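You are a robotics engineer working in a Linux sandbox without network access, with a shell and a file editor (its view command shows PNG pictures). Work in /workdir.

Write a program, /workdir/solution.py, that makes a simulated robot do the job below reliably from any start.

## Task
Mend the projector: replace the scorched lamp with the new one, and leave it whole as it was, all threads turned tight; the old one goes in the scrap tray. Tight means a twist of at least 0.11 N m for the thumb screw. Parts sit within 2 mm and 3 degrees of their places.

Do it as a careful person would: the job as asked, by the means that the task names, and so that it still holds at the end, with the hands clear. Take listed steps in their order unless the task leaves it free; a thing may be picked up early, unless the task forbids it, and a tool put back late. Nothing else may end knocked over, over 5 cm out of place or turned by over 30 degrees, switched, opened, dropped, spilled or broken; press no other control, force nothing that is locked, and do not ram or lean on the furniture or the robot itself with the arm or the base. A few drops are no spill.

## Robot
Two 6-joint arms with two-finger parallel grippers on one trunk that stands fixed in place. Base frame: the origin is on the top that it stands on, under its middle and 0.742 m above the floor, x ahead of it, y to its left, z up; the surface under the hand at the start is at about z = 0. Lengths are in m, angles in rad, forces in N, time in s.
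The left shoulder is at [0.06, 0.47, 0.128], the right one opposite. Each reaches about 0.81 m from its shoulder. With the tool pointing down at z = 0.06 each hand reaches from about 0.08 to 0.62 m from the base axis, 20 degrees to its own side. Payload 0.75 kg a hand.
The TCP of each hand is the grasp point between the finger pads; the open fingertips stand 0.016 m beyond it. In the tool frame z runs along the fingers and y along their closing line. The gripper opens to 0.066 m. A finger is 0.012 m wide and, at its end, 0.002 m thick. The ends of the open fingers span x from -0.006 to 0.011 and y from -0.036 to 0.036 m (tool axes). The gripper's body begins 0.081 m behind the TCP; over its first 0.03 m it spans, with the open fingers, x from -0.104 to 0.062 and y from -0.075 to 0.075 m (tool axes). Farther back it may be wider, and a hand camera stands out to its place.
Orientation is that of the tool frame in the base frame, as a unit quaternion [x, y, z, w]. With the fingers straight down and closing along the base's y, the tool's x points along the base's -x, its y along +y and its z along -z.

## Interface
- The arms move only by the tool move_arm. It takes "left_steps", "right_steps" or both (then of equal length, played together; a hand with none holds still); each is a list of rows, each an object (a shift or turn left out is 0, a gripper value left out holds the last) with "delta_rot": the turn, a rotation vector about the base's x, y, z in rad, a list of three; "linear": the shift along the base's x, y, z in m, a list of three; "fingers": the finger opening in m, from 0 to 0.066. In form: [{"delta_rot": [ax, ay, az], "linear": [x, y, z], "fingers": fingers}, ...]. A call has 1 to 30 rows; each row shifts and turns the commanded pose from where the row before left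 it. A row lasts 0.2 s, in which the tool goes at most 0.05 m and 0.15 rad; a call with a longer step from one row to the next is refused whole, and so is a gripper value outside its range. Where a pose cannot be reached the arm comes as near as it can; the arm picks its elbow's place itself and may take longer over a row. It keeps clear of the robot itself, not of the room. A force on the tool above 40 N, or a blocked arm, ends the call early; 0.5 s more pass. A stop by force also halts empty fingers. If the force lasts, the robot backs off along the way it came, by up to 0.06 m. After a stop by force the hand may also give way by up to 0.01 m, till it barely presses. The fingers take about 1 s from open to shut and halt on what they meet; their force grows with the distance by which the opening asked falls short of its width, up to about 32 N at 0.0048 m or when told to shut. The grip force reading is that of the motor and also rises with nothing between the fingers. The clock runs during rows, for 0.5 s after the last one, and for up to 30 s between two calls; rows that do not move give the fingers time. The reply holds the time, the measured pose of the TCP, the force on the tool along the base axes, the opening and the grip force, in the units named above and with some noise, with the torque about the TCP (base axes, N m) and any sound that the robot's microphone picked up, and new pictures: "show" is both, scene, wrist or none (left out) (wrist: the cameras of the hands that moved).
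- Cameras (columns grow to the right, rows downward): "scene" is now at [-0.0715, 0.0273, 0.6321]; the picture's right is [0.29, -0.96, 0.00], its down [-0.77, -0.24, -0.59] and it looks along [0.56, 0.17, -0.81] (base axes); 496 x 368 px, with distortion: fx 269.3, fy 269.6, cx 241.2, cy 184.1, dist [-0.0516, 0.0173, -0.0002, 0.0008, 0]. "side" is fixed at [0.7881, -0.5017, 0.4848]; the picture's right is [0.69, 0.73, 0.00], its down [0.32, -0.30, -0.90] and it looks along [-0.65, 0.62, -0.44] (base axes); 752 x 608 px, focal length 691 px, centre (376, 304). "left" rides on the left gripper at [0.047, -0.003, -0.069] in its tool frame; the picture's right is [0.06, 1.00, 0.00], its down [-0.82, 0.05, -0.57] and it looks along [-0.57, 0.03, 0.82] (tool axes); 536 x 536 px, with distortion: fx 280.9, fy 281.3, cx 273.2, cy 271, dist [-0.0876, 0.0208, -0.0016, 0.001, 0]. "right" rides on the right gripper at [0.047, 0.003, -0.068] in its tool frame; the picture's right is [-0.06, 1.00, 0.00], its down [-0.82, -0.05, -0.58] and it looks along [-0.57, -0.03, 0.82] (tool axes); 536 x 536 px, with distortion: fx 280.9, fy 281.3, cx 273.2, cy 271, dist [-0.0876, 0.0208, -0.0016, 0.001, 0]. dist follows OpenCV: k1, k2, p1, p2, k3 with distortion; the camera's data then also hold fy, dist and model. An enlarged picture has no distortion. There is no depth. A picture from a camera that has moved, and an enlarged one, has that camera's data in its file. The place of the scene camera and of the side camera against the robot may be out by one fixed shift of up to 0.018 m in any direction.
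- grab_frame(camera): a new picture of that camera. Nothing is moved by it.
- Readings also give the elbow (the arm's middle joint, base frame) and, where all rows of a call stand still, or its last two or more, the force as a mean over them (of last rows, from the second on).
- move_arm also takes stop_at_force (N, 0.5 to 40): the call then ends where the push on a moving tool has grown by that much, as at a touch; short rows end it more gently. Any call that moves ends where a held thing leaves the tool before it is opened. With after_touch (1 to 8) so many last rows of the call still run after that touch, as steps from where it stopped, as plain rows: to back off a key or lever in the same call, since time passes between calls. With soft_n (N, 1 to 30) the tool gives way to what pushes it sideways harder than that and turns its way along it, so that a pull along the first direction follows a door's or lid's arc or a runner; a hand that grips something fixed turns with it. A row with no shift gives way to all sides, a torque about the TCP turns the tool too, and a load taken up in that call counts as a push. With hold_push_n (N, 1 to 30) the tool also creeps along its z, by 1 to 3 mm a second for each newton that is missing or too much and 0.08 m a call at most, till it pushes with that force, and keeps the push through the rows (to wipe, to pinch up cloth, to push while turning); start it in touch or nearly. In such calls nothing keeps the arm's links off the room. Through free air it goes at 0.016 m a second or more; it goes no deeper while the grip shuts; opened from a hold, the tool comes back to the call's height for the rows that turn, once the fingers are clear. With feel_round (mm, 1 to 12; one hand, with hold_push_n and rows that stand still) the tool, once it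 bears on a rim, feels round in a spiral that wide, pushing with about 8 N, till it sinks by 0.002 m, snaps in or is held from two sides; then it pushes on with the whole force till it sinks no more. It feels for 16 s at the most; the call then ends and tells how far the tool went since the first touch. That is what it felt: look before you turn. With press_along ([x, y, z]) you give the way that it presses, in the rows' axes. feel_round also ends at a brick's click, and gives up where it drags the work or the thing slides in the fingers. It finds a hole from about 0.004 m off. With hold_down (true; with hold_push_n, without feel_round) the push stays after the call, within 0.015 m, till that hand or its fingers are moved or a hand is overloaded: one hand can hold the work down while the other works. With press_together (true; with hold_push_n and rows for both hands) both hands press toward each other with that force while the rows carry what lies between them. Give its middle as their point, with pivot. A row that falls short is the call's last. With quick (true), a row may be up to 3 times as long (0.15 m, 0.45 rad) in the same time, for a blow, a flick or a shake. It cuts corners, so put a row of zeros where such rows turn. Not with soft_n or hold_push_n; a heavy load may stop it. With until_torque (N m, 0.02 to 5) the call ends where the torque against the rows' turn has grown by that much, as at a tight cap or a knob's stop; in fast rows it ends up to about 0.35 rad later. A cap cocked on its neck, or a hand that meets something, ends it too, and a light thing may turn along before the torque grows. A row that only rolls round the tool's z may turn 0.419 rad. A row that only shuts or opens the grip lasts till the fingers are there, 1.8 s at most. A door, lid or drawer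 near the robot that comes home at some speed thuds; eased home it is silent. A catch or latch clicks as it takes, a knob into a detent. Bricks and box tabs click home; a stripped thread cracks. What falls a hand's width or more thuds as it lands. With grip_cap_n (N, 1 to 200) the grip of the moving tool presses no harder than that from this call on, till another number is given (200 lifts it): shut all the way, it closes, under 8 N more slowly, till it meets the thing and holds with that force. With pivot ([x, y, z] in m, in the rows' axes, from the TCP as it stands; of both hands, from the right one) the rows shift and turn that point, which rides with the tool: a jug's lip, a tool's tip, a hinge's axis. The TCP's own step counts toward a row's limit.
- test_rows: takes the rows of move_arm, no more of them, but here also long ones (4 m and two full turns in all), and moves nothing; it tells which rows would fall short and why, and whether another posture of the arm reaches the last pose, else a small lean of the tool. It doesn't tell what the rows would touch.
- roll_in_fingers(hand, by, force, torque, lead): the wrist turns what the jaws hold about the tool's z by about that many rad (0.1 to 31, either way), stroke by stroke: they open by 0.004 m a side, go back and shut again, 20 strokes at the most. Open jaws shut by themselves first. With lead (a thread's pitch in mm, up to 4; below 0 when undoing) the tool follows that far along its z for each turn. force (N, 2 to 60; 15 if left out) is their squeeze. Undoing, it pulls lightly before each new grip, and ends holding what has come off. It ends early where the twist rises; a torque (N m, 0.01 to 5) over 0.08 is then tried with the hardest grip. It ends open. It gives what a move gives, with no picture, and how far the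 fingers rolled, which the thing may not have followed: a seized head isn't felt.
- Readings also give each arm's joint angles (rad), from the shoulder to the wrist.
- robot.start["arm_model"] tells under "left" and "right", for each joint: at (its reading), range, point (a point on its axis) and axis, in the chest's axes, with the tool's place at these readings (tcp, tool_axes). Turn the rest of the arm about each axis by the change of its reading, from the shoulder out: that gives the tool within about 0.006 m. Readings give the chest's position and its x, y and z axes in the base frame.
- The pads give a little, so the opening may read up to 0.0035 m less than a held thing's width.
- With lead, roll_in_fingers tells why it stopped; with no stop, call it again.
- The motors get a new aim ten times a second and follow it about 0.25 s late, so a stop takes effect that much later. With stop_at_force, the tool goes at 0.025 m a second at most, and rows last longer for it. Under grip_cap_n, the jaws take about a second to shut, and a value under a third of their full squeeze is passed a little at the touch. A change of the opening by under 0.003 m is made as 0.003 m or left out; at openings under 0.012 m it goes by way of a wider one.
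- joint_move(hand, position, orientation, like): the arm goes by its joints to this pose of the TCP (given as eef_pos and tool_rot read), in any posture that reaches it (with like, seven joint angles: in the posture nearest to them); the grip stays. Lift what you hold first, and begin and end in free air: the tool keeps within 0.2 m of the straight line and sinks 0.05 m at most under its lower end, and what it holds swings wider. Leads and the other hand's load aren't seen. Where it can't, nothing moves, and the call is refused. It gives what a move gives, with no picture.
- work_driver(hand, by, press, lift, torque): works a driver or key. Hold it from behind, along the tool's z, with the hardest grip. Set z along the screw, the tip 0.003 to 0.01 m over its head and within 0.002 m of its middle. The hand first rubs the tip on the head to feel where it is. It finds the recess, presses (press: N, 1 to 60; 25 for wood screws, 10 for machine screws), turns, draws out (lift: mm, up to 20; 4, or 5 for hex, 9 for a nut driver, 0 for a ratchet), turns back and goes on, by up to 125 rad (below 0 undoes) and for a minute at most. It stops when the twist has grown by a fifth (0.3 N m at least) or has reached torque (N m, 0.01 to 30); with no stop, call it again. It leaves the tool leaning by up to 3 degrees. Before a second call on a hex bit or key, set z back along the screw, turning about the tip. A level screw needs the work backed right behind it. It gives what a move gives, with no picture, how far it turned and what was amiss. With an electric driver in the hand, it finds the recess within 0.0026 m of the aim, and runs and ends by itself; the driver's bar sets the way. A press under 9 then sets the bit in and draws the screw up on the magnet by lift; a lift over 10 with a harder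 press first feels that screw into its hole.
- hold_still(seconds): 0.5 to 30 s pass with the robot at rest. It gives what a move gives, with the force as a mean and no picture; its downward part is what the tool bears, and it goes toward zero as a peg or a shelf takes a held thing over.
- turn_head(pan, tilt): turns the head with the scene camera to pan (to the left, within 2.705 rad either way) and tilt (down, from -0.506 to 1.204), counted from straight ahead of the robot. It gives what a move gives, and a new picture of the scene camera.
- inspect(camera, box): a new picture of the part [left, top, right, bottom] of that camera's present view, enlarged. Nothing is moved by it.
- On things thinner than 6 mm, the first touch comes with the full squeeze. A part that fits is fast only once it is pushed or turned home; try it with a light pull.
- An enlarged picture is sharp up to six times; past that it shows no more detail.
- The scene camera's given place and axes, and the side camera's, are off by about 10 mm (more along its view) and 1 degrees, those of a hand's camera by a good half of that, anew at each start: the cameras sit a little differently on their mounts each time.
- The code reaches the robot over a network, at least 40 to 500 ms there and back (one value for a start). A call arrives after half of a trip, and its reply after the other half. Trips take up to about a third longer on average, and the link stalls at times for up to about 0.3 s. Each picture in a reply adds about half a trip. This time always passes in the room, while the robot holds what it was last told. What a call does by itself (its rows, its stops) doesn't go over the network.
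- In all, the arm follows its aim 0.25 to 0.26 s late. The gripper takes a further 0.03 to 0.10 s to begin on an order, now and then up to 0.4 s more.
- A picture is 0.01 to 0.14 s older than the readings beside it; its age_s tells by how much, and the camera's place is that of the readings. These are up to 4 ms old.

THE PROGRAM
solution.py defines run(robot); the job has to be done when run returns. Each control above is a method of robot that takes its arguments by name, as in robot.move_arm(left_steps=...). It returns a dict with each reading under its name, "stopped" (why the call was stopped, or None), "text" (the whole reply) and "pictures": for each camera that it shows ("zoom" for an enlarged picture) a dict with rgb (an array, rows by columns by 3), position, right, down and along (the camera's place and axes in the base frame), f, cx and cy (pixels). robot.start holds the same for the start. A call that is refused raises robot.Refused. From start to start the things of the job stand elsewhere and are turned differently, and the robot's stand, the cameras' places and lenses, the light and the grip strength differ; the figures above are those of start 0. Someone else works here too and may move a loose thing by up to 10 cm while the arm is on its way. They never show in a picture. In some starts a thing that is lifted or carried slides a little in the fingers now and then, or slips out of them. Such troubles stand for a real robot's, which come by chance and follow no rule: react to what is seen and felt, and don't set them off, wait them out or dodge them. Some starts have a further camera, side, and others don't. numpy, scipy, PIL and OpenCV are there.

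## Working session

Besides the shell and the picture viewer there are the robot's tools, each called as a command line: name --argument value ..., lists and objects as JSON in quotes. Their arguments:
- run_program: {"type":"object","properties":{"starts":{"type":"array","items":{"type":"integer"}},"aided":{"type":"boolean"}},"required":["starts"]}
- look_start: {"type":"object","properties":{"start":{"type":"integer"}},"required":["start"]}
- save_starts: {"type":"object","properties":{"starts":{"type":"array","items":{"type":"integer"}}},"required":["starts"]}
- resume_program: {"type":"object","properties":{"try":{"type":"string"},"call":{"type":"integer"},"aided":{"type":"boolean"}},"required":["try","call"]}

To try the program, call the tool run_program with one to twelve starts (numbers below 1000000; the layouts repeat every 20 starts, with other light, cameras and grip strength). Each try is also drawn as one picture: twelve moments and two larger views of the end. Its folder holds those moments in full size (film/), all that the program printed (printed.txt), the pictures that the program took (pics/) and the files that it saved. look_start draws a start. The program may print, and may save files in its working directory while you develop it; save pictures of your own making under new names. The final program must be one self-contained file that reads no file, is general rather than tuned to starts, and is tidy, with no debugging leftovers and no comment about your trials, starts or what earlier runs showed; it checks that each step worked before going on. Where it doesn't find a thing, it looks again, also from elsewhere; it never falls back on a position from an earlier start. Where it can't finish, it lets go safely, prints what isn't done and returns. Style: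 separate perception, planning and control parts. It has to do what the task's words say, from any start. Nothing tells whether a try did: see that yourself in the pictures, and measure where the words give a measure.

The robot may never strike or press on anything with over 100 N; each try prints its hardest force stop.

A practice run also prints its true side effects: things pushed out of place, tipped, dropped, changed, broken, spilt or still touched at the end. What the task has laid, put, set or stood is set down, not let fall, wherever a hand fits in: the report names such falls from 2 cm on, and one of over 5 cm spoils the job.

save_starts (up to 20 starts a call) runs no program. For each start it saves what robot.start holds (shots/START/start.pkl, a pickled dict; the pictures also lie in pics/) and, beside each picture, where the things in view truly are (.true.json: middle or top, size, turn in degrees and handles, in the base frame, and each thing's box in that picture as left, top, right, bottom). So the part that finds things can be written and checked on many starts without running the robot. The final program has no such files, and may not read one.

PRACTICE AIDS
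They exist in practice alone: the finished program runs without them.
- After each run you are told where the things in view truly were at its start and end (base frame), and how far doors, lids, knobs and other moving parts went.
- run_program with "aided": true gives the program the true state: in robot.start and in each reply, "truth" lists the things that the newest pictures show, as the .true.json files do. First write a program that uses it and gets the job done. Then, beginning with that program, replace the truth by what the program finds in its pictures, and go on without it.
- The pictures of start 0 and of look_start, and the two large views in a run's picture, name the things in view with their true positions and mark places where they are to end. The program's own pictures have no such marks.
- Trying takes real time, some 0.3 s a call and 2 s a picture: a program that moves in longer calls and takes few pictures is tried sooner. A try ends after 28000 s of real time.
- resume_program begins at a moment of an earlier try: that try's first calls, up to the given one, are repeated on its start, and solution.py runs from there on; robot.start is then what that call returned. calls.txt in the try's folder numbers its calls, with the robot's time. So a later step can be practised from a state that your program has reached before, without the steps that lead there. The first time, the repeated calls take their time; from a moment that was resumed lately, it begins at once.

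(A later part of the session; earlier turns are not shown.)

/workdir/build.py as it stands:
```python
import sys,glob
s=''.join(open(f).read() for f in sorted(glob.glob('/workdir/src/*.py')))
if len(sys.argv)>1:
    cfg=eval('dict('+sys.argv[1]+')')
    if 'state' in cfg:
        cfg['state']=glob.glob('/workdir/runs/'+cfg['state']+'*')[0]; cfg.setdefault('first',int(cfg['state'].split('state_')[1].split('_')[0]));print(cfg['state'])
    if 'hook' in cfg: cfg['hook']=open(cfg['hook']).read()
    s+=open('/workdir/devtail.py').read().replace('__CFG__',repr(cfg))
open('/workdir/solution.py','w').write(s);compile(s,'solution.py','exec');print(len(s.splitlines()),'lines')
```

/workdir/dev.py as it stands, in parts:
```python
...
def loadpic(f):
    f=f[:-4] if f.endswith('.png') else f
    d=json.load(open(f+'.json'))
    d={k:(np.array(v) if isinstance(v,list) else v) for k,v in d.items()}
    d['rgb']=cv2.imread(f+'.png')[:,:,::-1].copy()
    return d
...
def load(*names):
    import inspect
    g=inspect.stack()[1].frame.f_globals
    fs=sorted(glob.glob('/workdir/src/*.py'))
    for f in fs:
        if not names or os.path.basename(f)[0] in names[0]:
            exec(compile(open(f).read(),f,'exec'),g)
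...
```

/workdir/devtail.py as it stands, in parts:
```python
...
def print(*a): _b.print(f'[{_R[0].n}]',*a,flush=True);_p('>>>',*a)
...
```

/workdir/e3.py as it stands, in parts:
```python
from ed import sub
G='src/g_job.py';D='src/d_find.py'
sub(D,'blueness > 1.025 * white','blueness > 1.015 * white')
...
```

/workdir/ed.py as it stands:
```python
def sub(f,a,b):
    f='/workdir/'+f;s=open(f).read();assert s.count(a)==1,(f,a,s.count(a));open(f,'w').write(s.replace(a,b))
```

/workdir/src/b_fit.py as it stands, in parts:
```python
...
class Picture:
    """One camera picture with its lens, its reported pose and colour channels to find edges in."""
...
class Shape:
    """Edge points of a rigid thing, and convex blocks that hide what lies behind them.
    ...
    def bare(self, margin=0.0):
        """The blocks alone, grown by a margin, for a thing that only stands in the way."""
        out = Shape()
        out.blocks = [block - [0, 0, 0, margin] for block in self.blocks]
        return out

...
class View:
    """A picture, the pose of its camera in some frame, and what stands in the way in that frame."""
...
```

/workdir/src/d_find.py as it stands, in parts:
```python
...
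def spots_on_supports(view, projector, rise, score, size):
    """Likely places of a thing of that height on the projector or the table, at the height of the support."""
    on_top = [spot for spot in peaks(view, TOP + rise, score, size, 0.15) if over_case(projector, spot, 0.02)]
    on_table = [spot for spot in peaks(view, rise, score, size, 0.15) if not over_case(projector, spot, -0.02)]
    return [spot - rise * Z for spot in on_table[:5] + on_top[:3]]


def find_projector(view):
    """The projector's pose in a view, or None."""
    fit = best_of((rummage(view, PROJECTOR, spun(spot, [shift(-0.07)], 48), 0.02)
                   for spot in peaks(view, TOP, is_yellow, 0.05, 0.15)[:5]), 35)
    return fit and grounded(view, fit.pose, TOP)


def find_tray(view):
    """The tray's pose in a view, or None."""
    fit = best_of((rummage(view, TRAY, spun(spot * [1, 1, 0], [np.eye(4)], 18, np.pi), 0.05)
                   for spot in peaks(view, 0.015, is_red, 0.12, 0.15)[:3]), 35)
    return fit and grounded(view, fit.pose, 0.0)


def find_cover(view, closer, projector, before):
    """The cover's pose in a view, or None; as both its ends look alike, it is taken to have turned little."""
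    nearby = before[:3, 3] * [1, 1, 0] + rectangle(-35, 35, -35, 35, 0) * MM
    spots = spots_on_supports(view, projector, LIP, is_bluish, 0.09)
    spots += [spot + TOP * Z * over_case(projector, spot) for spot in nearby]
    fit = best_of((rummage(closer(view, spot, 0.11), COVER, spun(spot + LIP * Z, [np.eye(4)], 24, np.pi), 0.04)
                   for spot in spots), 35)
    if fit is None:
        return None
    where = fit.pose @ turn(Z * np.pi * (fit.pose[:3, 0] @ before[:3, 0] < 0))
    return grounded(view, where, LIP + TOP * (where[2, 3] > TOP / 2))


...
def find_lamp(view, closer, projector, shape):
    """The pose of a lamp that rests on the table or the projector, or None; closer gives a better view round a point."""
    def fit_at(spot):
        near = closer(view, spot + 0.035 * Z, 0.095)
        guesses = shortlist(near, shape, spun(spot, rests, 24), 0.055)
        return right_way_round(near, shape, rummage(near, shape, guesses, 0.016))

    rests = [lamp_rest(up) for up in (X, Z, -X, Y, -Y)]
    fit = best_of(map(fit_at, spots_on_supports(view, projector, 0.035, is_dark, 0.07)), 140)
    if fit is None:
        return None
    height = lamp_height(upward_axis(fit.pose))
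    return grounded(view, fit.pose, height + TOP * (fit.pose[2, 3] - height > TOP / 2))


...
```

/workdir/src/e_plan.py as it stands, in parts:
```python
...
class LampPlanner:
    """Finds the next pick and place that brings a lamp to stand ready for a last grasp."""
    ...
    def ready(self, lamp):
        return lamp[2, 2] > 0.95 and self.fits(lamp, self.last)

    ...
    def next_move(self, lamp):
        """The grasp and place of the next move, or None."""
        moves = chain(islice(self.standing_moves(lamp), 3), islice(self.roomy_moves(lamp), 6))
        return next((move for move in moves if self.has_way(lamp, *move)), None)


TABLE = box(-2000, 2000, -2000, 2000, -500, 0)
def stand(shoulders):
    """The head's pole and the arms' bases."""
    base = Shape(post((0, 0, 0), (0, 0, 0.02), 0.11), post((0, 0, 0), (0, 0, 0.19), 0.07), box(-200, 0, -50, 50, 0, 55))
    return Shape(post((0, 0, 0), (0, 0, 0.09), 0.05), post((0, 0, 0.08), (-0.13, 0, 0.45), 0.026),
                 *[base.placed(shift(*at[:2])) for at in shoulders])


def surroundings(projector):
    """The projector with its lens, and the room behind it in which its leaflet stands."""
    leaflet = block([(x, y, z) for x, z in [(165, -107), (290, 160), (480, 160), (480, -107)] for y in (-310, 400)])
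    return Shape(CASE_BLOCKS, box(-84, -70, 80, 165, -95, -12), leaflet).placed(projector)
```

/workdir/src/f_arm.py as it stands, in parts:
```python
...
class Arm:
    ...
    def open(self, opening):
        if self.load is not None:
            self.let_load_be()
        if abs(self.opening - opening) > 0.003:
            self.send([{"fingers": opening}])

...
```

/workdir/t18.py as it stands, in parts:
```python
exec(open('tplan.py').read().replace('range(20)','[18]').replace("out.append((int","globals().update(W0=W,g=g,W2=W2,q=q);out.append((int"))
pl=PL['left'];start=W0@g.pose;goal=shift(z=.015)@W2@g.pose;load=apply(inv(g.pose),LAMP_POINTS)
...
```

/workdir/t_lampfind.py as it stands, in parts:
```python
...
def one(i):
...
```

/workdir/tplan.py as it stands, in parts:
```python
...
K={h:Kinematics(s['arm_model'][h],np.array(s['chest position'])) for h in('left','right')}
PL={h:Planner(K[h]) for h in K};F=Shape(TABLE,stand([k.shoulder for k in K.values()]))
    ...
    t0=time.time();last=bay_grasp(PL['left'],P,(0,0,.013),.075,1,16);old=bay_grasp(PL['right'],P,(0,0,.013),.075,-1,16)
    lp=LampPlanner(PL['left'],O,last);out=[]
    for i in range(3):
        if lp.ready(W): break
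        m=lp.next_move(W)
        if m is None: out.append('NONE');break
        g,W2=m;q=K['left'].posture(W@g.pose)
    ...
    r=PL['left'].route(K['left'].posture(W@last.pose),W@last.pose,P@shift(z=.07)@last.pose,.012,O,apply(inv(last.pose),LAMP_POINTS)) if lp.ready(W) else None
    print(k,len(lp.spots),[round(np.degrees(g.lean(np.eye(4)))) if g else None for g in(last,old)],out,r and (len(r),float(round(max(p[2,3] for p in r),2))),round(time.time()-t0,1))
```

```bash
cd /workdir && python3 - <<'E'
import pickle
D=pickle.load(open('lampset.pkl','rb'))
print(D[160][0],D[160][1],D[160][5]); print(D[160][6])
E
cat > t160.py <<'E'
from t_lampfind import *
r=one(160);print(r[:4])
for x in r[4]: print(x[:4],x[4][:3,3].round(3))
kind,f,cam,bl,P,nm,true=D[160];o=Shape();o.blocks=bl
pic=Picture(loadpic(f[0]));v=View(pic,cam@pic.reported,o)
print(np.round(spots_on_supports(v,P,.035,is_dark,.07),3))
E
python3 t160.py
```

```text
head ('runs/053_start78/pics/010_scene.png', 'runs/053_start78/pics/011_zoom.png') new lamp
[[-0.0883959   0.21017497  0.97365941  0.37989716]
 [-0.00768387  0.97731289 -0.21166122  0.01547707]
 [-0.99605578 -0.02619146 -0.08477549  0.11976694]
 [ 0.          0.          0.          1.        ]]
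(160, 'head', 'none', 8.490445964000001)
(np.False_, np.float64(0.5974182791417985), np.float64(100.36627089582214), np.float64(0.12403416429401637)) [0.013 0.297 0.029]
(np.False_, np.float64(0.8505704286248184), np.float64(33.172246716367916), np.float64(0.8284532211612328)) [ 0.07  -0.44   0.039]
(np.False_, np.float64(0.641988094308092), np.float64(16.0497023577023), np.float64(0.3892961854962055)) [0.028 0.452 0.035]
(np.False_, np.float64(0.5838588117173674), np.float64(98.67213918023509), np.float64(0.36202494569640564)) [0.609 0.723 0.032]
(np.False_, np.float64(0.751222830637589), np.float64(133.71766385349085), np.float64(0.2785139906668953)) [0.461 0.011 0.048]
(np.False_, np.float64(0.5042653892354502), np.float64(128.08340886580433), np.float64(0.18946045339818696)) [0.285 0.168 0.144]
[[-0.045  0.275  0.   ]
 [ 0.025 -0.385  0.   ]
 [ 0.02   0.39   0.   ]
 [ 0.61   0.745  0.   ]
 [ 0.42   0.02   0.   ]
 [ 0.25   0.165  0.107]]
```

```bash
cd /workdir && python3 - <<'E'
from ed import sub
sub('src/d_find.py','is_yellow, 0.05, 0.15)[:5]), 35)','is_yellow, 0.05, 0.15)[:5]), 150)')
sub('src/d_find.py','is_red, 0.12, 0.15)[:3]), 35)','is_red, 0.12, 0.15)[:3]), 50)')
sub('src/d_find.py','for spot in spots), 35)','for spot in spots), 100)')
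sub('src/d_find.py','is_dark, 0.07)), 140)','is_dark, 0.07)), 150)')
s=open('tplan.py').read()
s=s.replace("""    lp=LampPlanner(PL['left'],O,last);out=[]
    for i in range(3):
        if lp.ready(W): break
        m=lp.next_move(W)
""","""    out=[]
    for i in range(4):
        m=None
        for room in (0.028,0.014,0,-0.012):
            lp=LampPlanner(PL['left'],Shape(TABLE,stand([k.shoulder for k in K.values()]).bare(room),surroundings(P)),last,[])
            if lp.ready(W): break
            m=lp.next_move(W)
            if m is not None: break
        if room!=.028: out.append(room)
        if lp.ready(W): break
""").replace("print(k,len(lp.spots)","print(k,at[:2].round(2),len(lp.spots)")
open('tplan.py','w').write(s)
E
cat ed.py; (timeout 500 python3 tplan.py > v/plan0.txt &  timeout 500 python3 tplan.py 5 > v/plan5.txt; wait); cat v/plan0.txt v/plan5.txt
```

```text
def sub(f,a,b):
    f='/workdir/'+f;s=open(f).read();assert s.count(a)==1,(f,a,s.count(a));open(f,'w').write(s.replace(a,b))
72
0 [0.22 0.4 ] 5 [16, 16] [(41, 40, 50, [0.33, 0.4], (30, 0.11))] (48, 0.21) 3.5
1 [0.2  0.38] 3 [16, 16] [0.014, (56, 0, 0, [0.32, 0.52], (13, 0.08)), (41, 40, 50, [0.33, 0.54], (31, 0.12))] (31, 0.2) 3.3
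2 [0.29 0.45] 2 [16, 16] [(41, 20, 70, [0.39, 0.56], (35, 0.11))] (33, 0.2) 2.3
3 [0.27 0.33] 4 [16, 16] [(41, 40, 50, [0.33, 0.54], (28, 0.11))] (52, 0.21) 2.6
4 [0.21 0.27] 10 [16, 16] [(56, 0, 0, [0.32, 0.31], (10, 0.08)), (41, 30, 60, [0.3, 0.33], (30, 0.11))] (25, 0.21) 2.1
5 [0.35 0.26] 8 [16, 16] [(56, 0, 0, [0.3, 0.3], (10, 0.09)), (41, 30, 60, [0.3, 0.33], (31, 0.11))] (26, 0.21) 2.1
6 [0.34 0.34] 4 [16, 16] [(56, 0, 0, [0.33, 0.51], (73, 0.1)), (41, 40, 50, [0.33, 0.54], (30, 0.11))] (33, 0.2) 3.9
7 [0.32 0.35] 5 [16, 16] [(56, 0, 0, [0.32, 0.42], (11, 0.08)), (41, 40, 50, [0.34, 0.47], (27, 0.11))] (28, 0.21) 2.7
8 [0.23 0.49] 3 [16, 28] [(41, 40, 50, [0.33, 0.54], (30, 0.11))] (67, 0.21) 3.0
9 [0.37 0.28] 7 [16, 16] [(41, 40, 50, [0.33, 0.4], (27, 0.11))] (27, 0.2) 2.3
10 [0.16 0.28] 10 [16, 16] [(41, 40, 50, [0.26, 0.27], (31, 0.12))] (23, 0.22) 2.2
11 [0.17 0.28] 4 [16, 16] [(56, 0, 0, [0.3, 0.36], (26, 0.08)), (41, 40, 50, [0.33, 0.54], (27, 0.11))] (52, 0.21) 3.1
12 [0.22 0.36] 5 [16, 16] [(41, 10, 10, [0.34, 0.44], (22, 0.08)), (41, 40, 50, [0.34, 0.47], (31, 0.11))] (29, 0.21) 2.4
13 [0.08 0.24] 8 [16, 16] [(56, 0, 0, [0.23, 0.27], (18, 0.08)), (41, 40, 50, [0.26, 0.27], (29, 0.11))] (24, 0.22) 2.5
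14 [0.25 0.4 ] 7 [16, 16] [(41, 40, 50, [0.33, 0.4], (30, 0.11))] (33, 0.21) 2.4
15 [0.24 0.34] 2 [16, 16] [(56, 0, 0, [0.36, 0.56], (16, 0.08)), (41, 30, 60, [0.39, 0.56], (32, 0.11))] (36, 0.2) 2.5
16 [0.24 0.33] 3 [16, 16] [(56, 0, 0, [0.32, 0.52], (25, 0.12)), (41, 40, 50, [0.33, 0.54], (31, 0.12))] (31, 0.2) 4.3
17 [0.3 0.3] 4 [16, 16] [(56, 0, 0, [0.33, 0.51], (14, 0.08)), (41, 40, 50, [0.33, 0.54], (30, 0.11))] (33, 0.2) 3.1
18 [-0.02  0.27] 2 [16, 16] [(41, 10, 10, [0.36, 0.54], (39, 0.17)), (41, 30, 60, [0.39, 0.56], (30, 0.11))] (39, 0.23) 9.1
19 [0.08 0.21] 10 [16, 16] [(56, 0, 0, [0.23, 0.26], (13, 0.08)), (41, 40, 50, [0.26, 0.27], (30, 0.11))] (23, 0.22) 1.6
72
0 [0.27 0.4 ] 5 [16, 16] [(56, 0, 0, [0.34, 0.44], (9, 0.08)), (41, 40, 50, [0.34, 0.47], (31, 0.11))] (29, 0.21) 3.0
1 [0.14 0.31] 3 [16, 16] [0.014, (56, 0, 0, [0.31, 0.56], (16, 0.08)), (41, 40, 50, [0.39, 0.56], (27, 0.11))] (37, 0.21) 3.3
2 [0.31 0.41] 2 [16, 16] [(56, 0, 0, [0.42, 0.56], (12, 0.08)), (41, 40, 50, [0.39, 0.56], (28, 0.11))] (38, 0.21) 2.8
3 [0.34 0.38] 4 [16, 16] [(56, 0, 0, [0.3, 0.36], (20, 0.09)), (41, 40, 50, [0.33, 0.54], (27, 0.11))] (52, 0.21) 3.2
4 [0.2  0.27] 10 [16, 16] [(56, 0, 0, [0.32, 0.31], (10, 0.08)), (41, 30, 60, [0.3, 0.33], (30, 0.11))] (25, 0.21) 2.2
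5 [0.29 0.26] 8 [16, 16] [(56, 0, 0, [0.29, 0.31], (7, 0.08)), (41, 30, 60, [0.3, 0.33], (31, 0.13))] (26, 0.21) 2.3
6 [0.27 0.34] 4 [16, 16] [(56, 0, 0, [0.32, 0.52], (12, 0.08)), (41, 40, 50, [0.33, 0.54], (27, 0.11))] (34, 0.2) 2.8
7 [0.28 0.33] 5 [16, 16] [(56, 0, 0, [0.31, 0.38], (15, 0.08)), (41, 30, 60, [0.33, 0.4], (29, 0.11))] (26, 0.21) 2.1
8 [0.22 0.54] 3 [16, 28] [0.014, (56, 0, 0, [0.32, 0.52], (10, 0.08)), (41, 40, 50, [0.33, 0.54], (29, 0.11))] (30, 0.2) 2.2
9 [0.34 0.32] 7 [16, 16] [(41, 40, 50, [0.33, 0.4], (29, 0.11))] (27, 0.2) 2.3
10 [0.16 0.24] 10 [16, 16] [(41, 40, 50, [0.26, 0.27], (31, 0.12))] (23, 0.22) 2.3
11 [0.15 0.34] 4 [16, 16] [-0.012, (56, 0, 0, [0.27, 0.33], (34, 0.15)), (56, 0, 0, [0.3, 0.36], (22, 0.08)), (41, 40, 50, [0.33, 0.54], (27, 0.11))] (52, 0.21) 4.9
12 [0.28 0.37] 5 [16, 16] [(56, 0, 0, [0.32, 0.42], (9, 0.08)), (41, 40, 50, [0.34, 0.47], (27, 0.11))] (28, 0.21) 2.7
13 [0.11 0.27] 8 [16, 16] [(56, 0, 0, [0.26, 0.3], (11, 0.08)), (41, 40, 50, [0.3, 0.33], (27, 0.11))] (28, 0.2) 2.5
14 [0.24 0.36] 7 [16, 16] [(56, 0, 0, [0.32, 0.37], (8, 0.08)), (41, 40, 50, [0.33, 0.4], (30, 0.11))] (27, 0.21) 2.2
15 [0.19 0.36] 2 [16, 16] [0.014, (56, 0, 0, [0.37, 0.53], (20, 0.12)), (41, 40, 50, [0.39, 0.56], (30, 0.14))] (31, 0.2) 3.4
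16 [0.22 0.37] 3 [16, 16] [(41, 30, 60, [0.33, 0.54], (34, 0.14))] (31, 0.2) 3.0
17 [0.29 0.35] 4 [16, 16] [(41, 40, 50, [0.33, 0.54], (27, 0.11))] (52, 0.21) 2.7
18 [0.01 0.29] 2 [16, 16] [(56, 0, 0, [0.36, 0.57], (35, 0.18)), (41, 40, 50, [0.39, 0.56], (56, 0.11))] (37, 0.24) 5.6
19 [0.15 0.24] 10 [16, 16] [(56, 0, 0, [0.29, 0.27], (9, 0.08)), (41, 40, 50, [0.26, 0.27], (30, 0.11))] (47, 0.21) 3.2
```

```bash
cd /workdir && python3 build.py "halt=0" && cat dl.sh
```

```text
2112 lines
#!/bin/bash
# dl.sh RUN a b : compact dev log
awk -v a=${2:-0} -v b=${3:-99999} '$1>=a && $1<=b' runs/$1*/dev.txt | sed 's/dq \[[^]]*\]//; s/ sag .*//' | cut -c1-150
```

run_program --starts '[77,78,83,85,86,87,88,89,90,91,92,93]'

```text
start 77: the program ran to its end; ended at 1189 s after 595 calls; force stops 0; side effects: none; picture: runs/057_start77/film.png
truly, at the start (base frame, m): lamp cover middle [0.221, -0.002, 0.115], turned -90.0 degrees; new lamp middle [0.302, 0.304, 0.03], turned 26.0 degrees; thumb screw middle [0.221, 0.054, 0.113], turned -90.0 degrees; thumb screw middle [0.221, -0.058, 0.113], turned -90.0 degrees; scrap tray top [0.24, -0.26, 0.004], turned -90.0 degrees; white projector middle [0.251, 0.05, 0.054], turned -90.0 degrees; leaflet middle [0.513, 0.046, 0.133], turned -91.0 degrees; scrap tray middle [0.24, -0.26, 0.014], turned -90.0 degrees
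truly, at the end (base frame, m): lamp cover middle [0.221, -0.002, 0.115], turned -91.0 degrees; new lamp middle [0.221, -0.002, 0.065], turned -90.0 degrees; thumb screw middle [0.221, 0.054, 0.113], turned -74.0 degrees; thumb screw middle [0.221, -0.058, 0.113], turned -15.0 degrees; scorched lamp middle [0.243, -0.262, 0.043], turned -90.0 degrees; scrap tray top [0.24, -0.26, 0.004], turned -90.0 degrees; scrap tray middle [0.24, -0.26, 0.014], turned -90.0 degrees; coiled network cable middle [0.61, -0.47, 0.01], turned -50.0 degrees; slide clicker middle [0.63, 0.63, 0.009], turned -65.0 degrees
[243] take the cover off: the cover slipped from the fingers
[380] put the cover back: the cover slipped from the fingers
[595] The projector is mended.
[595] END t 1189 cpu 63

start 78: the program ran to its end; ended at 937 s after 524 calls; force stops 0; side effects: none; picture: runs/057_start78/film.png
truly, at the start (base frame, m): lamp cover middle [0.171, 0.048, 0.115], turned -90.0 degrees; new lamp middle [-0.017, 0.273, 0.03], turned -76.0 degrees; thumb screw middle [0.171, 0.104, 0.113], turned -90.0 degrees; thumb screw middle [0.171, -0.008, 0.113], turned -90.0 degrees; scrap tray top [0.19, -0.21, 0.004], turned -90.0 degrees; white projector middle [0.201, 0.1, 0.054], turned -90.0 degrees; leaflet middle [0.498, 0.157, 0.133], turned -102.0 degrees; scrap tray middle [0.19, -0.21, 0.014], turned -90.0 degrees; slide clicker middle [0.58, 0.68, 0.009], turned -65.0 degrees
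truly, at the end (base frame, m): lamp cover middle [0.171, 0.049, 0.115], turned -90.0 degrees; new lamp middle [0.171, 0.048, 0.065], turned -90.0 degrees; thumb screw middle [0.171, 0.104, 0.113], turned -23.0 degrees; thumb screw middle [0.171, -0.008, 0.113], turned -14.0 degrees; scorched lamp middle [0.192, -0.209, 0.043], turned -90.0 degrees; scrap tray top [0.19, -0.21, 0.004], turned -90.0 degrees; coiled network cable middle [0.56, -0.42, 0.01], turned -50.0 degrees; scrap tray middle [0.19, -0.21, 0.014], turned -90.0 degrees; leaflet middle [0.498, 0.157, 0.133], turned -102.0 degrees; slide clicker middle [0.58, 0.68, 0.009], turned -65.0 degrees; white projector middle [0.2, 0.1, 0.054], turned -90.0 degrees
[524] The projector is mended.
[524] END t 937 cpu 83

start 83: the program ran to its end; ended at 941 s after 544 calls; force stops 0; side effects: none; picture: runs/057_start83/film.png
truly, at the start (base frame, m): lamp cover middle [0.221, -0.002, 0.115], turned -90.0 degrees; new lamp middle [0.271, 0.329, 0.03], turned 172.0 degrees; thumb screw middle [0.221, 0.054, 0.113], turned -90.0 degrees; thumb screw middle [0.221, -0.058, 0.113], turned -90.0 degrees; scrap tray top [0.24, -0.26, 0.004], turned -90.0 degrees; white projector middle [0.25, 0.05, 0.054], turned -90.0 degrees; leaflet middle [0.513, 0.073, 0.133], turned -93.0 degrees; scrap tray middle [0.24, -0.26, 0.014], turned -90.0 degrees
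truly, at the end (base frame, m): lamp cover middle [0.221, -0.002, 0.115], turned -91.0 degrees; new lamp middle [0.221, -0.002, 0.065], turned -90.0 degrees; thumb screw middle [0.221, 0.054, 0.113], turned -14.0 degrees; thumb screw middle [0.221, -0.058, 0.113], turned -78.0 degrees; scorched lamp middle [0.244, -0.259, 0.043], turned -90.0 degrees; scrap tray top [0.24, -0.26, 0.004], turned -90.0 degrees; scrap tray middle [0.24, -0.26, 0.014], turned -90.0 degrees; coiled network cable middle [0.61, -0.47, 0.01], turned -50.0 degrees; slide clicker middle [0.63, 0.63, 0.009], turned -65.0 degrees
[544] The projector is mended.
[544] END t 941 cpu 51

start 85: the program ran to its end; ended at 1026 s after 556 calls; force stops 0; side effects: none; picture: runs/057_start85/film.png
truly, at the start (base frame, m): lamp cover middle [0.221, -0.052, 0.115], turned -90.0 degrees; new lamp middle [0.351, 0.255, 0.03], turned 22.0 degrees; thumb screw middle [0.221, 0.004, 0.113], turned -90.0 degrees; thumb screw middle [0.221, -0.108, 0.113], turned -90.0 degrees; scrap tray top [0.24, -0.31, 0.004], turned -90.0 degrees; white projector middle [0.25, 0.0, 0.054], turned -90.0 degrees; leaflet middle [0.543, -0.054, 0.133], turned -93.0 degrees; scrap tray middle [0.24, -0.31, 0.014], turned -90.0 degrees
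truly, at the end (base frame, m): lamp cover middle [0.221, -0.053, 0.115], turned -90.0 degrees; new lamp middle [0.221, -0.052, 0.065], turned -90.0 degrees; thumb screw middle [0.221, 0.004, 0.113], turned -60.0 degrees; thumb screw middle [0.221, -0.108, 0.113], turned -19.0 degrees; scorched lamp middle [0.242, -0.312, 0.043], turned -90.0 degrees; scrap tray top [0.24, -0.31, 0.004], turned -90.0 degrees; scrap tray middle [0.24, -0.31, 0.014], turned -90.0 degrees; coiled network cable middle [0.61, -0.52, 0.01], turned -50.0 degrees; slide clicker middle [0.63, 0.58, 0.009], turned -65.0 degrees
[556] The projector is mended.
[556] END t 1026 cpu 48

start 86: the program ran to its end; ended at 850 s after 531 calls; force stops 0; side effects: none; picture: runs/057_start86/film.png
truly, at the start (base frame, m): lamp cover middle [0.221, -0.002, 0.115], turned -90.0 degrees; new lamp middle [0.338, 0.341, 0.03], turned -2.0 degrees; thumb screw middle [0.221, 0.054, 0.113], turned -90.0 degrees; thumb screw middle [0.221, -0.058, 0.113], turned -90.0 degrees; scrap tray top [0.24, -0.26, 0.004], turned -90.0 degrees; white projector middle [0.251, 0.05, 0.054], turned -90.0 degrees; leaflet middle [0.545, 0.046, 0.133], turned -74.0 degrees; scrap tray middle [0.24, -0.26, 0.014], turned -90.0 degrees
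truly, at the end (base frame, m): lamp cover middle [0.221, -0.002, 0.115], turned -90.0 degrees; new lamp middle [0.221, -0.002, 0.065], turned -90.0 degrees; thumb screw middle [0.221, 0.054, 0.113], turned -51.0 degrees; thumb screw middle [0.221, -0.058, 0.113], turned -58.0 degrees; scorched lamp middle [0.242, -0.26, 0.043], turned -90.0 degrees; scrap tray top [0.24, -0.26, 0.004], turned -90.0 degrees; scrap tray middle [0.24, -0.26, 0.014], turned -90.0 degrees; coiled network cable middle [0.61, -0.47, 0.01], turned -50.0 degrees; slide clicker middle [0.63, 0.63, 0.009], turned -65.0 degrees
[531] The projector is mended.
[531] END t 850 cpu 49

start 87: the program ran to its end; ended at 895 s after 520 calls; force stops 0; side effects: none; picture: runs/057_start87/film.png
truly, at the start (base frame, m): lamp cover middle [0.271, 0.048, 0.115], turned -90.0 degrees; new lamp middle [0.325, 0.35, 0.03], turned -116.0 degrees; thumb screw middle [0.271, 0.104, 0.113], turned -90.0 degrees; thumb screw middle [0.271, -0.008, 0.113], turned -90.0 degrees; scrap tray top [0.29, -0.21, 0.004], turned -90.0 degrees; white projector middle [0.301, 0.1, 0.054], turned -90.0 degrees; leaflet middle [0.583, -0.039, 0.133], turned -81.0 degrees; scrap tray middle [0.29, -0.21, 0.014], turned -90.0 degrees
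truly, at the end (base frame, m): lamp cover middle [0.271, 0.048, 0.115], turned -89.0 degrees; new lamp middle [0.271, 0.048, 0.065], turned -90.0 degrees; thumb screw middle [0.271, 0.104, 0.113], turned -21.0 degrees; thumb screw middle [0.271, -0.008, 0.113], turned -45.0 degrees; scorched lamp middle [0.293, -0.212, 0.043], turned -90.0 degrees; scrap tray top [0.29, -0.21, 0.004], turned -90.0 degrees; scrap tray middle [0.29, -0.21, 0.014], turned -90.0 degrees; coiled network cable middle [0.66, -0.42, 0.01], turned -50.0 degrees; white projector middle [0.3, 0.1, 0.054], turned -90.0 degrees
[520] The projector is mended.
[520] END t 895 cpu 50

start 88: the program ran to its end; ended at 1046 s after 588 calls; force stops 0; side effects: none; picture: runs/057_start88/film.png
truly, at the start (base frame, m): lamp cover middle [0.271, 0.098, 0.115], turned -90.0 degrees; new lamp middle [0.231, 0.494, 0.03], turned 162.0 degrees; thumb screw middle [0.271, 0.154, 0.113], turned -90.0 degrees; thumb screw middle [0.271, 0.042, 0.113], turned -90.0 degrees; scrap tray top [0.29, -0.16, 0.004], turned -90.0 degrees; white projector middle [0.3, 0.15, 0.054], turned -90.0 degrees; leaflet middle [0.588, 0.161, 0.133], turned -71.0 degrees; scrap tray middle [0.29, -0.16, 0.014], turned -90.0 degrees
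truly, at the end (base frame, m): lamp cover middle [0.271, 0.097, 0.115], turned -90.0 degrees; new lamp middle [0.271, 0.098, 0.065], turned -90.0 degrees; thumb screw middle [0.271, 0.154, 0.113], turned -6.0 degrees; thumb screw middle [0.271, 0.042, 0.113], turned -25.0 degrees; scorched lamp middle [0.292, -0.16, 0.043], turned -90.0 degrees; scrap tray top [0.29, -0.16, 0.004], turned -90.0 degrees; white projector middle [0.301, 0.15, 0.054], turned -90.0 degrees; scrap tray middle [0.29, -0.16, 0.014], turned -90.0 degrees; coiled network cable middle [0.66, -0.37, 0.01], turned -50.0 degrees; leaflet middle [0.588, 0.161, 0.133], turned -71.0 degrees
[22] stand the new lamp up: the new lamp slipped from the fingers
[319] put the cover back: the cover slipped from the fingers
[339] put the cover back: the cover slipped from the fingers
[588] The projector is mended.
[588] END t 1046 cpu 68

start 89: the program ran to its end; ended at 127 s after 53 calls; force stops 0; side effects: none; picture: runs/057_start89/film.png
truly, at the start (base frame, m): lamp cover middle [0.271, -0.002, 0.115], turned -90.0 degrees; new lamp middle [0.366, 0.276, 0.03], turned -154.0 degrees; thumb screw middle [0.271, 0.054, 0.113], turned -90.0 degrees; thumb screw middle [0.271, -0.058, 0.113], turned -90.0 degrees; scrap tray top [0.29, -0.26, 0.004], turned -90.0 degrees; white projector middle [0.301, 0.05, 0.054], turned -90.0 degrees; scrap tray middle [0.29, -0.26, 0.014], turned -90.0 degrees; leaflet middle [0.599, 0.037, 0.133], turned -101.0 degrees
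truly, at the end (base frame, m): lamp cover middle [0.271, -0.002, 0.115], turned -90.0 degrees; new lamp middle [0.432, 0.265, 0.03], turned -155.0 degrees; thumb screw middle [0.271, 0.054, 0.113], turned -90.0 degrees; thumb screw middle [0.271, -0.058, 0.113], turned -90.0 degrees; scrap tray top [0.29, -0.26, 0.004], turned -90.0 degrees; scrap tray middle [0.29, -0.26, 0.014], turned -90.0 degrees; coiled network cable middle [0.66, -0.47, 0.01], turned -50.0 degrees
[26] stand the new lamp up: the new lamp slipped from the fingers
[38] stand the new lamp up: the new lamp is not where it should be
[45] stand the new lamp up: the new lamp cannot be gripped where it lies
[48] stand the new lamp up: the new lamp cannot be gripped where it lies
[51] stand the new lamp up: the new lamp cannot be gripped where it lies
[53] Not done: stand the new lamp up; undo the left screw; undo the right screw; take the cover off; put the old lamp in the tray; put the new lamp in; put the cover back; tighten the left screw; tighten the right screw; take the hands clear
[53] END t 126 cpu 26

start 90: the program ran to its end; ended at 963 s after 504 calls; force stops 0; side effects: none; picture: runs/057_start90/film.png
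truly, at the start (base frame, m): lamp cover middle [0.271, -0.052, 0.115], turned -90.0 degrees; new lamp middle [0.158, 0.276, 0.03], turned -52.0 degrees; thumb screw middle [0.271, 0.004, 0.113], turned -90.0 degrees; thumb screw middle [0.271, -0.108, 0.113], turned -90.0 degrees; scrap tray top [0.29, -0.31, 0.004], turned -90.0 degrees; white projector middle [0.3, 0.0, 0.054], turned -90.0 degrees; scrap tray middle [0.29, -0.31, 0.014], turned -90.0 degrees; leaflet middle [0.611, 0.11, 0.133], turned -86.0 degrees
truly, at the end (base frame, m): lamp cover middle [0.271, -0.053, 0.115], turned -90.0 degrees; new lamp middle [0.271, -0.052, 0.065], turned -90.0 degrees; thumb screw middle [0.271, 0.004, 0.113], turned -21.0 degrees; thumb screw middle [0.271, -0.108, 0.113], turned -59.0 degrees; scorched lamp middle [0.292, -0.31, 0.043], turned -91.0 degrees; scrap tray top [0.29, -0.31, 0.004], turned -90.0 degrees; scrap tray middle [0.29, -0.31, 0.014], turned -90.0 degrees; coiled network cable middle [0.66, -0.52, 0.01], turned -50.0 degrees; slide clicker middle [0.68, 0.58, 0.009], turned -65.0 degrees
[504] The projector is mended.
[504] END t 963 cpu 50

start 91: the program ran to its end; ended at 960 s after 525 calls; force stops 0; side effects: none; picture: runs/057_start91/film.png
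truly, at the start (base frame, m): lamp cover middle [0.221, -0.002, 0.115], turned -90.0 degrees; new lamp middle [0.167, 0.278, 0.03], turned 90.0 degrees; thumb screw middle [0.221, 0.054, 0.113], turned -90.0 degrees; thumb screw middle [0.221, -0.058, 0.113], turned -90.0 degrees; scrap tray top [0.24, -0.26, 0.004], turned -90.0 degrees; white projector middle [0.251, 0.05, 0.054], turned -90.0 degrees; scrap tray middle [0.24, -0.26, 0.014], turned -90.0 degrees; leaflet middle [0.585, 0.054, 0.133], turned -75.0 degrees
truly, at the end (base frame, m): lamp cover middle [0.221, -0.002, 0.115], turned -90.0 degrees; new lamp middle [0.221, -0.002, 0.065], turned -90.0 degrees; thumb screw middle [0.221, 0.054, 0.113], turned -19.0 degrees; thumb screw middle [0.221, -0.058, 0.113], turned -26.0 degrees; scorched lamp middle [0.243, -0.26, 0.043], turned -90.0 degrees; scrap tray top [0.24, -0.26, 0.004], turned -90.0 degrees; scrap tray middle [0.24, -0.26, 0.014], turned -90.0 degrees; coiled network cable middle [0.61, -0.47, 0.01], turned -50.0 degrees; slide clicker middle [0.63, 0.63, 0.009], turned -65.0 degrees
[525] The projector is mended.
[525] END t 960 cpu 55

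start 92: the program ran to its end; ended at 1085 s after 531 calls; force stops 0; side effects: none; picture: runs/057_start92/film.png
truly, at the start (base frame, m): lamp cover middle [0.271, 0.048, 0.115], turned -90.0 degrees; new lamp middle [0.22, 0.362, 0.03], turned 70.0 degrees; thumb screw middle [0.271, 0.104, 0.113], turned -90.0 degrees; thumb screw middle [0.271, -0.008, 0.113], turned -90.0 degrees; scrap tray top [0.29, -0.21, 0.004], turned -90.0 degrees; white projector middle [0.301, 0.1, 0.054], turned -90.0 degrees; scrap tray middle [0.29, -0.21, 0.014], turned -90.0 degrees; leaflet middle [0.654, 0.058, 0.133], turned -85.0 degrees
truly, at the end (base frame, m): lamp cover middle [0.272, 0.048, 0.115], turned -90.0 degrees; new lamp middle [0.271, 0.048, 0.065], turned -90.0 degrees; thumb screw middle [0.271, 0.104, 0.113], turned -51.0 degrees; thumb screw middle [0.271, -0.008, 0.113], turned -25.0 degrees; scorched lamp middle [0.289, -0.209, 0.043], turned -90.0 degrees; scrap tray top [0.29, -0.21, 0.004], turned -90.0 degrees; scrap tray middle [0.29, -0.21, 0.014], turned -90.0 degrees; coiled network cable middle [0.66, -0.42, 0.01], turned -50.0 degrees; white projector middle [0.3, 0.1, 0.054], turned -90.0 degrees
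[531] The projector is mended.
[531] END t 1084 cpu 54

start 93: the program ran to its end; ended at 1128 s after 606 calls; force stops 0; side effects: none; picture: runs/057_start93/film.png
truly, at the start (base frame, m): lamp cover middle [0.221, -0.052, 0.115], turned -90.0 degrees; new lamp middle [0.08, 0.242, 0.03], turned -12.0 degrees; thumb screw middle [0.221, 0.004, 0.113], turned -90.0 degrees; thumb screw middle [0.221, -0.108, 0.113], turned -90.0 degrees; scrap tray top [0.24, -0.31, 0.004], turned -90.0 degrees; white projector middle [0.25, 0.0, 0.054], turned -90.0 degrees; scrap tray middle [0.24, -0.31, 0.014], turned -90.0 degrees; leaflet middle [0.559, 0.127, 0.133], turned -77.0 degrees
truly, at the end (base frame, m): lamp cover middle [0.221, -0.051, 0.115], turned -89.0 degrees; new lamp middle [0.221, -0.052, 0.065], turned -90.0 degrees; thumb screw middle [0.221, 0.004, 0.113], turned -46.0 degrees; thumb screw middle [0.221, -0.108, 0.113], turned -22.0 degrees; scorched lamp middle [0.255, -0.307, 0.043], turned -91.0 degrees; scrap tray top [0.24, -0.31, 0.004], turned -90.0 degrees; scrap tray middle [0.24, -0.31, 0.014], turned -90.0 degrees; coiled network cable middle [0.61, -0.52, 0.01], turned -50.0 degrees; slide clicker middle [0.63, 0.58, 0.009], turned -65.0 degrees; leaflet middle [0.559, 0.127, 0.133], turned -77.0 degrees
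[347] put the cover back: the cover slipped from the fingers
[606] The projector is mended.
[606] END t 1128 cpu 60
```

```bash
cd /workdir && ./dl.sh 057_start89 0 99; ls runs/057_start89 runs/057_start89/pics | grep -v json | tr '\n' ' '
```

```text
   0     0   mount l 0.83 [11.7 1.3 -9.7][ 0.  0.3 -0.4]
   0     0   mount r 0.96 [-0.2 3.2 1.1][ 0.1 0.4 -0.4]
   0     0 STEP 0 find the projector
   1     5   travel l [0.33 0.47 0.25] miss [0.4 3.7 6. ] 5s
   2     9   travel r [ 0.33 -0.47  0.25] miss [2.5 3.1 6. ] 4s
   3    10   detect projector True [281.  -6.9 107. ][-0.  0.  0.3] 0.8s
   4    16   travel l [0.27  0.017 0.224] miss [ 1.9  8.2 18.8] 6s
   5    16   mount l 0.84 [ 0. -0.1 -0. ][-0. -0. -0.]
   5    16   spot l projector True 0.86/328 d [-6.9 3.4 2.5][ 1.1 -1.4 -1. ]  
   5    16 STEP 1 stand the new lamp up
   6    23   travel l [0.33 0.47 0.25] miss [ 2.3  2.4 10.9] 6s
   9    24   detect new lamp True [357.7 286.6 29.6][-49.6 -79.8 -49.6] 4.2s
  10    32   travel l [0.358 0.287 0.17 ] miss [1.3 4.1 4.6] 8s
  11    32   mount l 0.87 [-0.  0.1 -0.1][0. 0. 0.]
  11    32   spot l new lamp True 0.72/221 d [3.2 4.2 1.4][ 0.1 -0.7 -0.7]  
  11    32  pick new lamp 0.0415 lean 40 [359.6 291.6 30.5][-50. -79.9 -50.5]
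  14    44   travel l [0.338 0.336 0.069] miss [ 5.7  3.9 17.4] 8s
  15    44   spot l new lamp True 0.75/244 d [-2.7 4.3 -2.7][ 0.7 -0.3 0.8]  
  20    50   spot l new lamp True 0.73/238 d [-0.2 -0.1 -0.1][-0.  0.1 0. ]  
  22    52   spot l new lamp True 0.66/213 d [-0.4 -0.1 -0.1][ 0.1 0.2 -0.1]  
  25    57   closed 0.0415 0.0415
  26    61    ! move_arm {'stopped': 'stopped in row 5 (left hand): the held thing left the tool; the commanded pose is now the measured one'}
  26    61 >>> stand the new lamp up: the new lamp slipped from the fingers
  29    65 STEP 1 stand the new lamp up
  31    74   travel l [0.358 0.291 0.209] miss [ 2.1  1.2 29.5] 9s
  32    74   spot l new lamp False 0.27/78 d [-17.8  6.8 -7.1][-0.3 -1.1 0.3]  
  32    74   detect new lamp True [357.3 296.5 29.6][-50.1 -79.5 -50.1] 2.6s
  33    80   travel l [0.357 0.297 0.17 ] miss [0.9 0.3 9. ] 6s
  34    80   spot l new lamp True 0.72/217 d [-0.4 0.  2.1][ 0. -0.4 -0. ]  
  34    80  pick new lamp 0.0415 lean 40 [356. 297. 31.][-50.1 -79.7 -50.3]
  37    91   travel l [0.335 0.341 0.07 ] miss [ 1.2  1.5 20.3] 8s
  38    91   TWIN
  38    91   spot l new lamp False 0.10/26 d [29.6 -5.4 -9.3][-75.1 162.9 -11.2]  
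  38    91 >>> stand the new lamp up: the new lamp is not where it should be
  40    95 STEP 1 stand the new lamp up
  42   103   travel l [0.356 0.297 0.17 ] miss [ 1.8  5.1 27.1] 8s
  43   103   TWIN
  43   103   spot l new lamp False 0.23/63 d [49.7 -8.9 12.3][-64.4 167.2 -1.9]  
  43   103   detect new lamp True [425.1 279.5 29.6][-50. -79.6 -50. ] 2.3s
  44   109   travel l [0.425 0.279 0.17 ] miss [1.3 0.6 6.5] 6s
  45   109   mount l 0.95 [ 0. -0.1 -0. ][-0. -0. -0.]
  45   109   spot l new lamp True 0.79/243 d [ 0.3 -0.3 0.7][ 0.1 -0.3 -0.2]  
  45   109 >>> stand the new lamp up: the new lamp cannot be gripped where it lies
  46   112 STEP 1 stand the new lamp up
  47   114   travel l [0.425 0.279 0.17 ] miss [1.7 1.3 4.6] 2s
  48   114   spot l new lamp True 0.81/252 d [-0.5 0.2 0.1][ 0. -0.1 0.1]  
  48   114 >>> stand the new lamp up: the new lamp cannot be gripped where it lies
  49   118 STEP 1 stand the new lamp up
  50   120   travel l [0.425 0.28  0.17 ] miss [2.9 2.9 6.4] 2s
  51   120   spot l new lamp True 0.82/254 d [ 0.3 -0.1 -0.7][-0.  0. -0.1]  
  51   120 >>> stand the new lamp up: the new lamp cannot be gripped where it lies
  53   126   travel l [0.33 0.47 0.25] miss [2.8 3.7 8.2] 3s
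  53   126 >>> Not done: stand the new lamp up; undo the left screw; undo the right screw; take the cover off; put the old lamp in the tray; put the n
  53   126 >>> END t 126 cpu 26
runs/057_start89: calls.txt dev.txt film film.png fit_0022_newlamp.jpg fit_0032_newlamp.jpg fit_0038_newlamp.jpg fit_0043_newlamp.jpg fits.pkl log.pkl pics printed.txt solution.py state_0_0.pkl state_1_29.pkl state_1_40.pkl state_1_46.pkl state_1_49.pkl state_1_5.pkl  runs/057_start89/pics: 000_left.png 000_right.png 000_scene.png 000_side.png 004_scene.png 007_left.png 010_scene.png 011_zoom.png 012_zoom.png 015_left.png 020_left.png 026_left.png 028_left.png 041_left.png 044_left.png 049_left.png 056_left.png 059_left.png 062_left.png 066_left.png 
```

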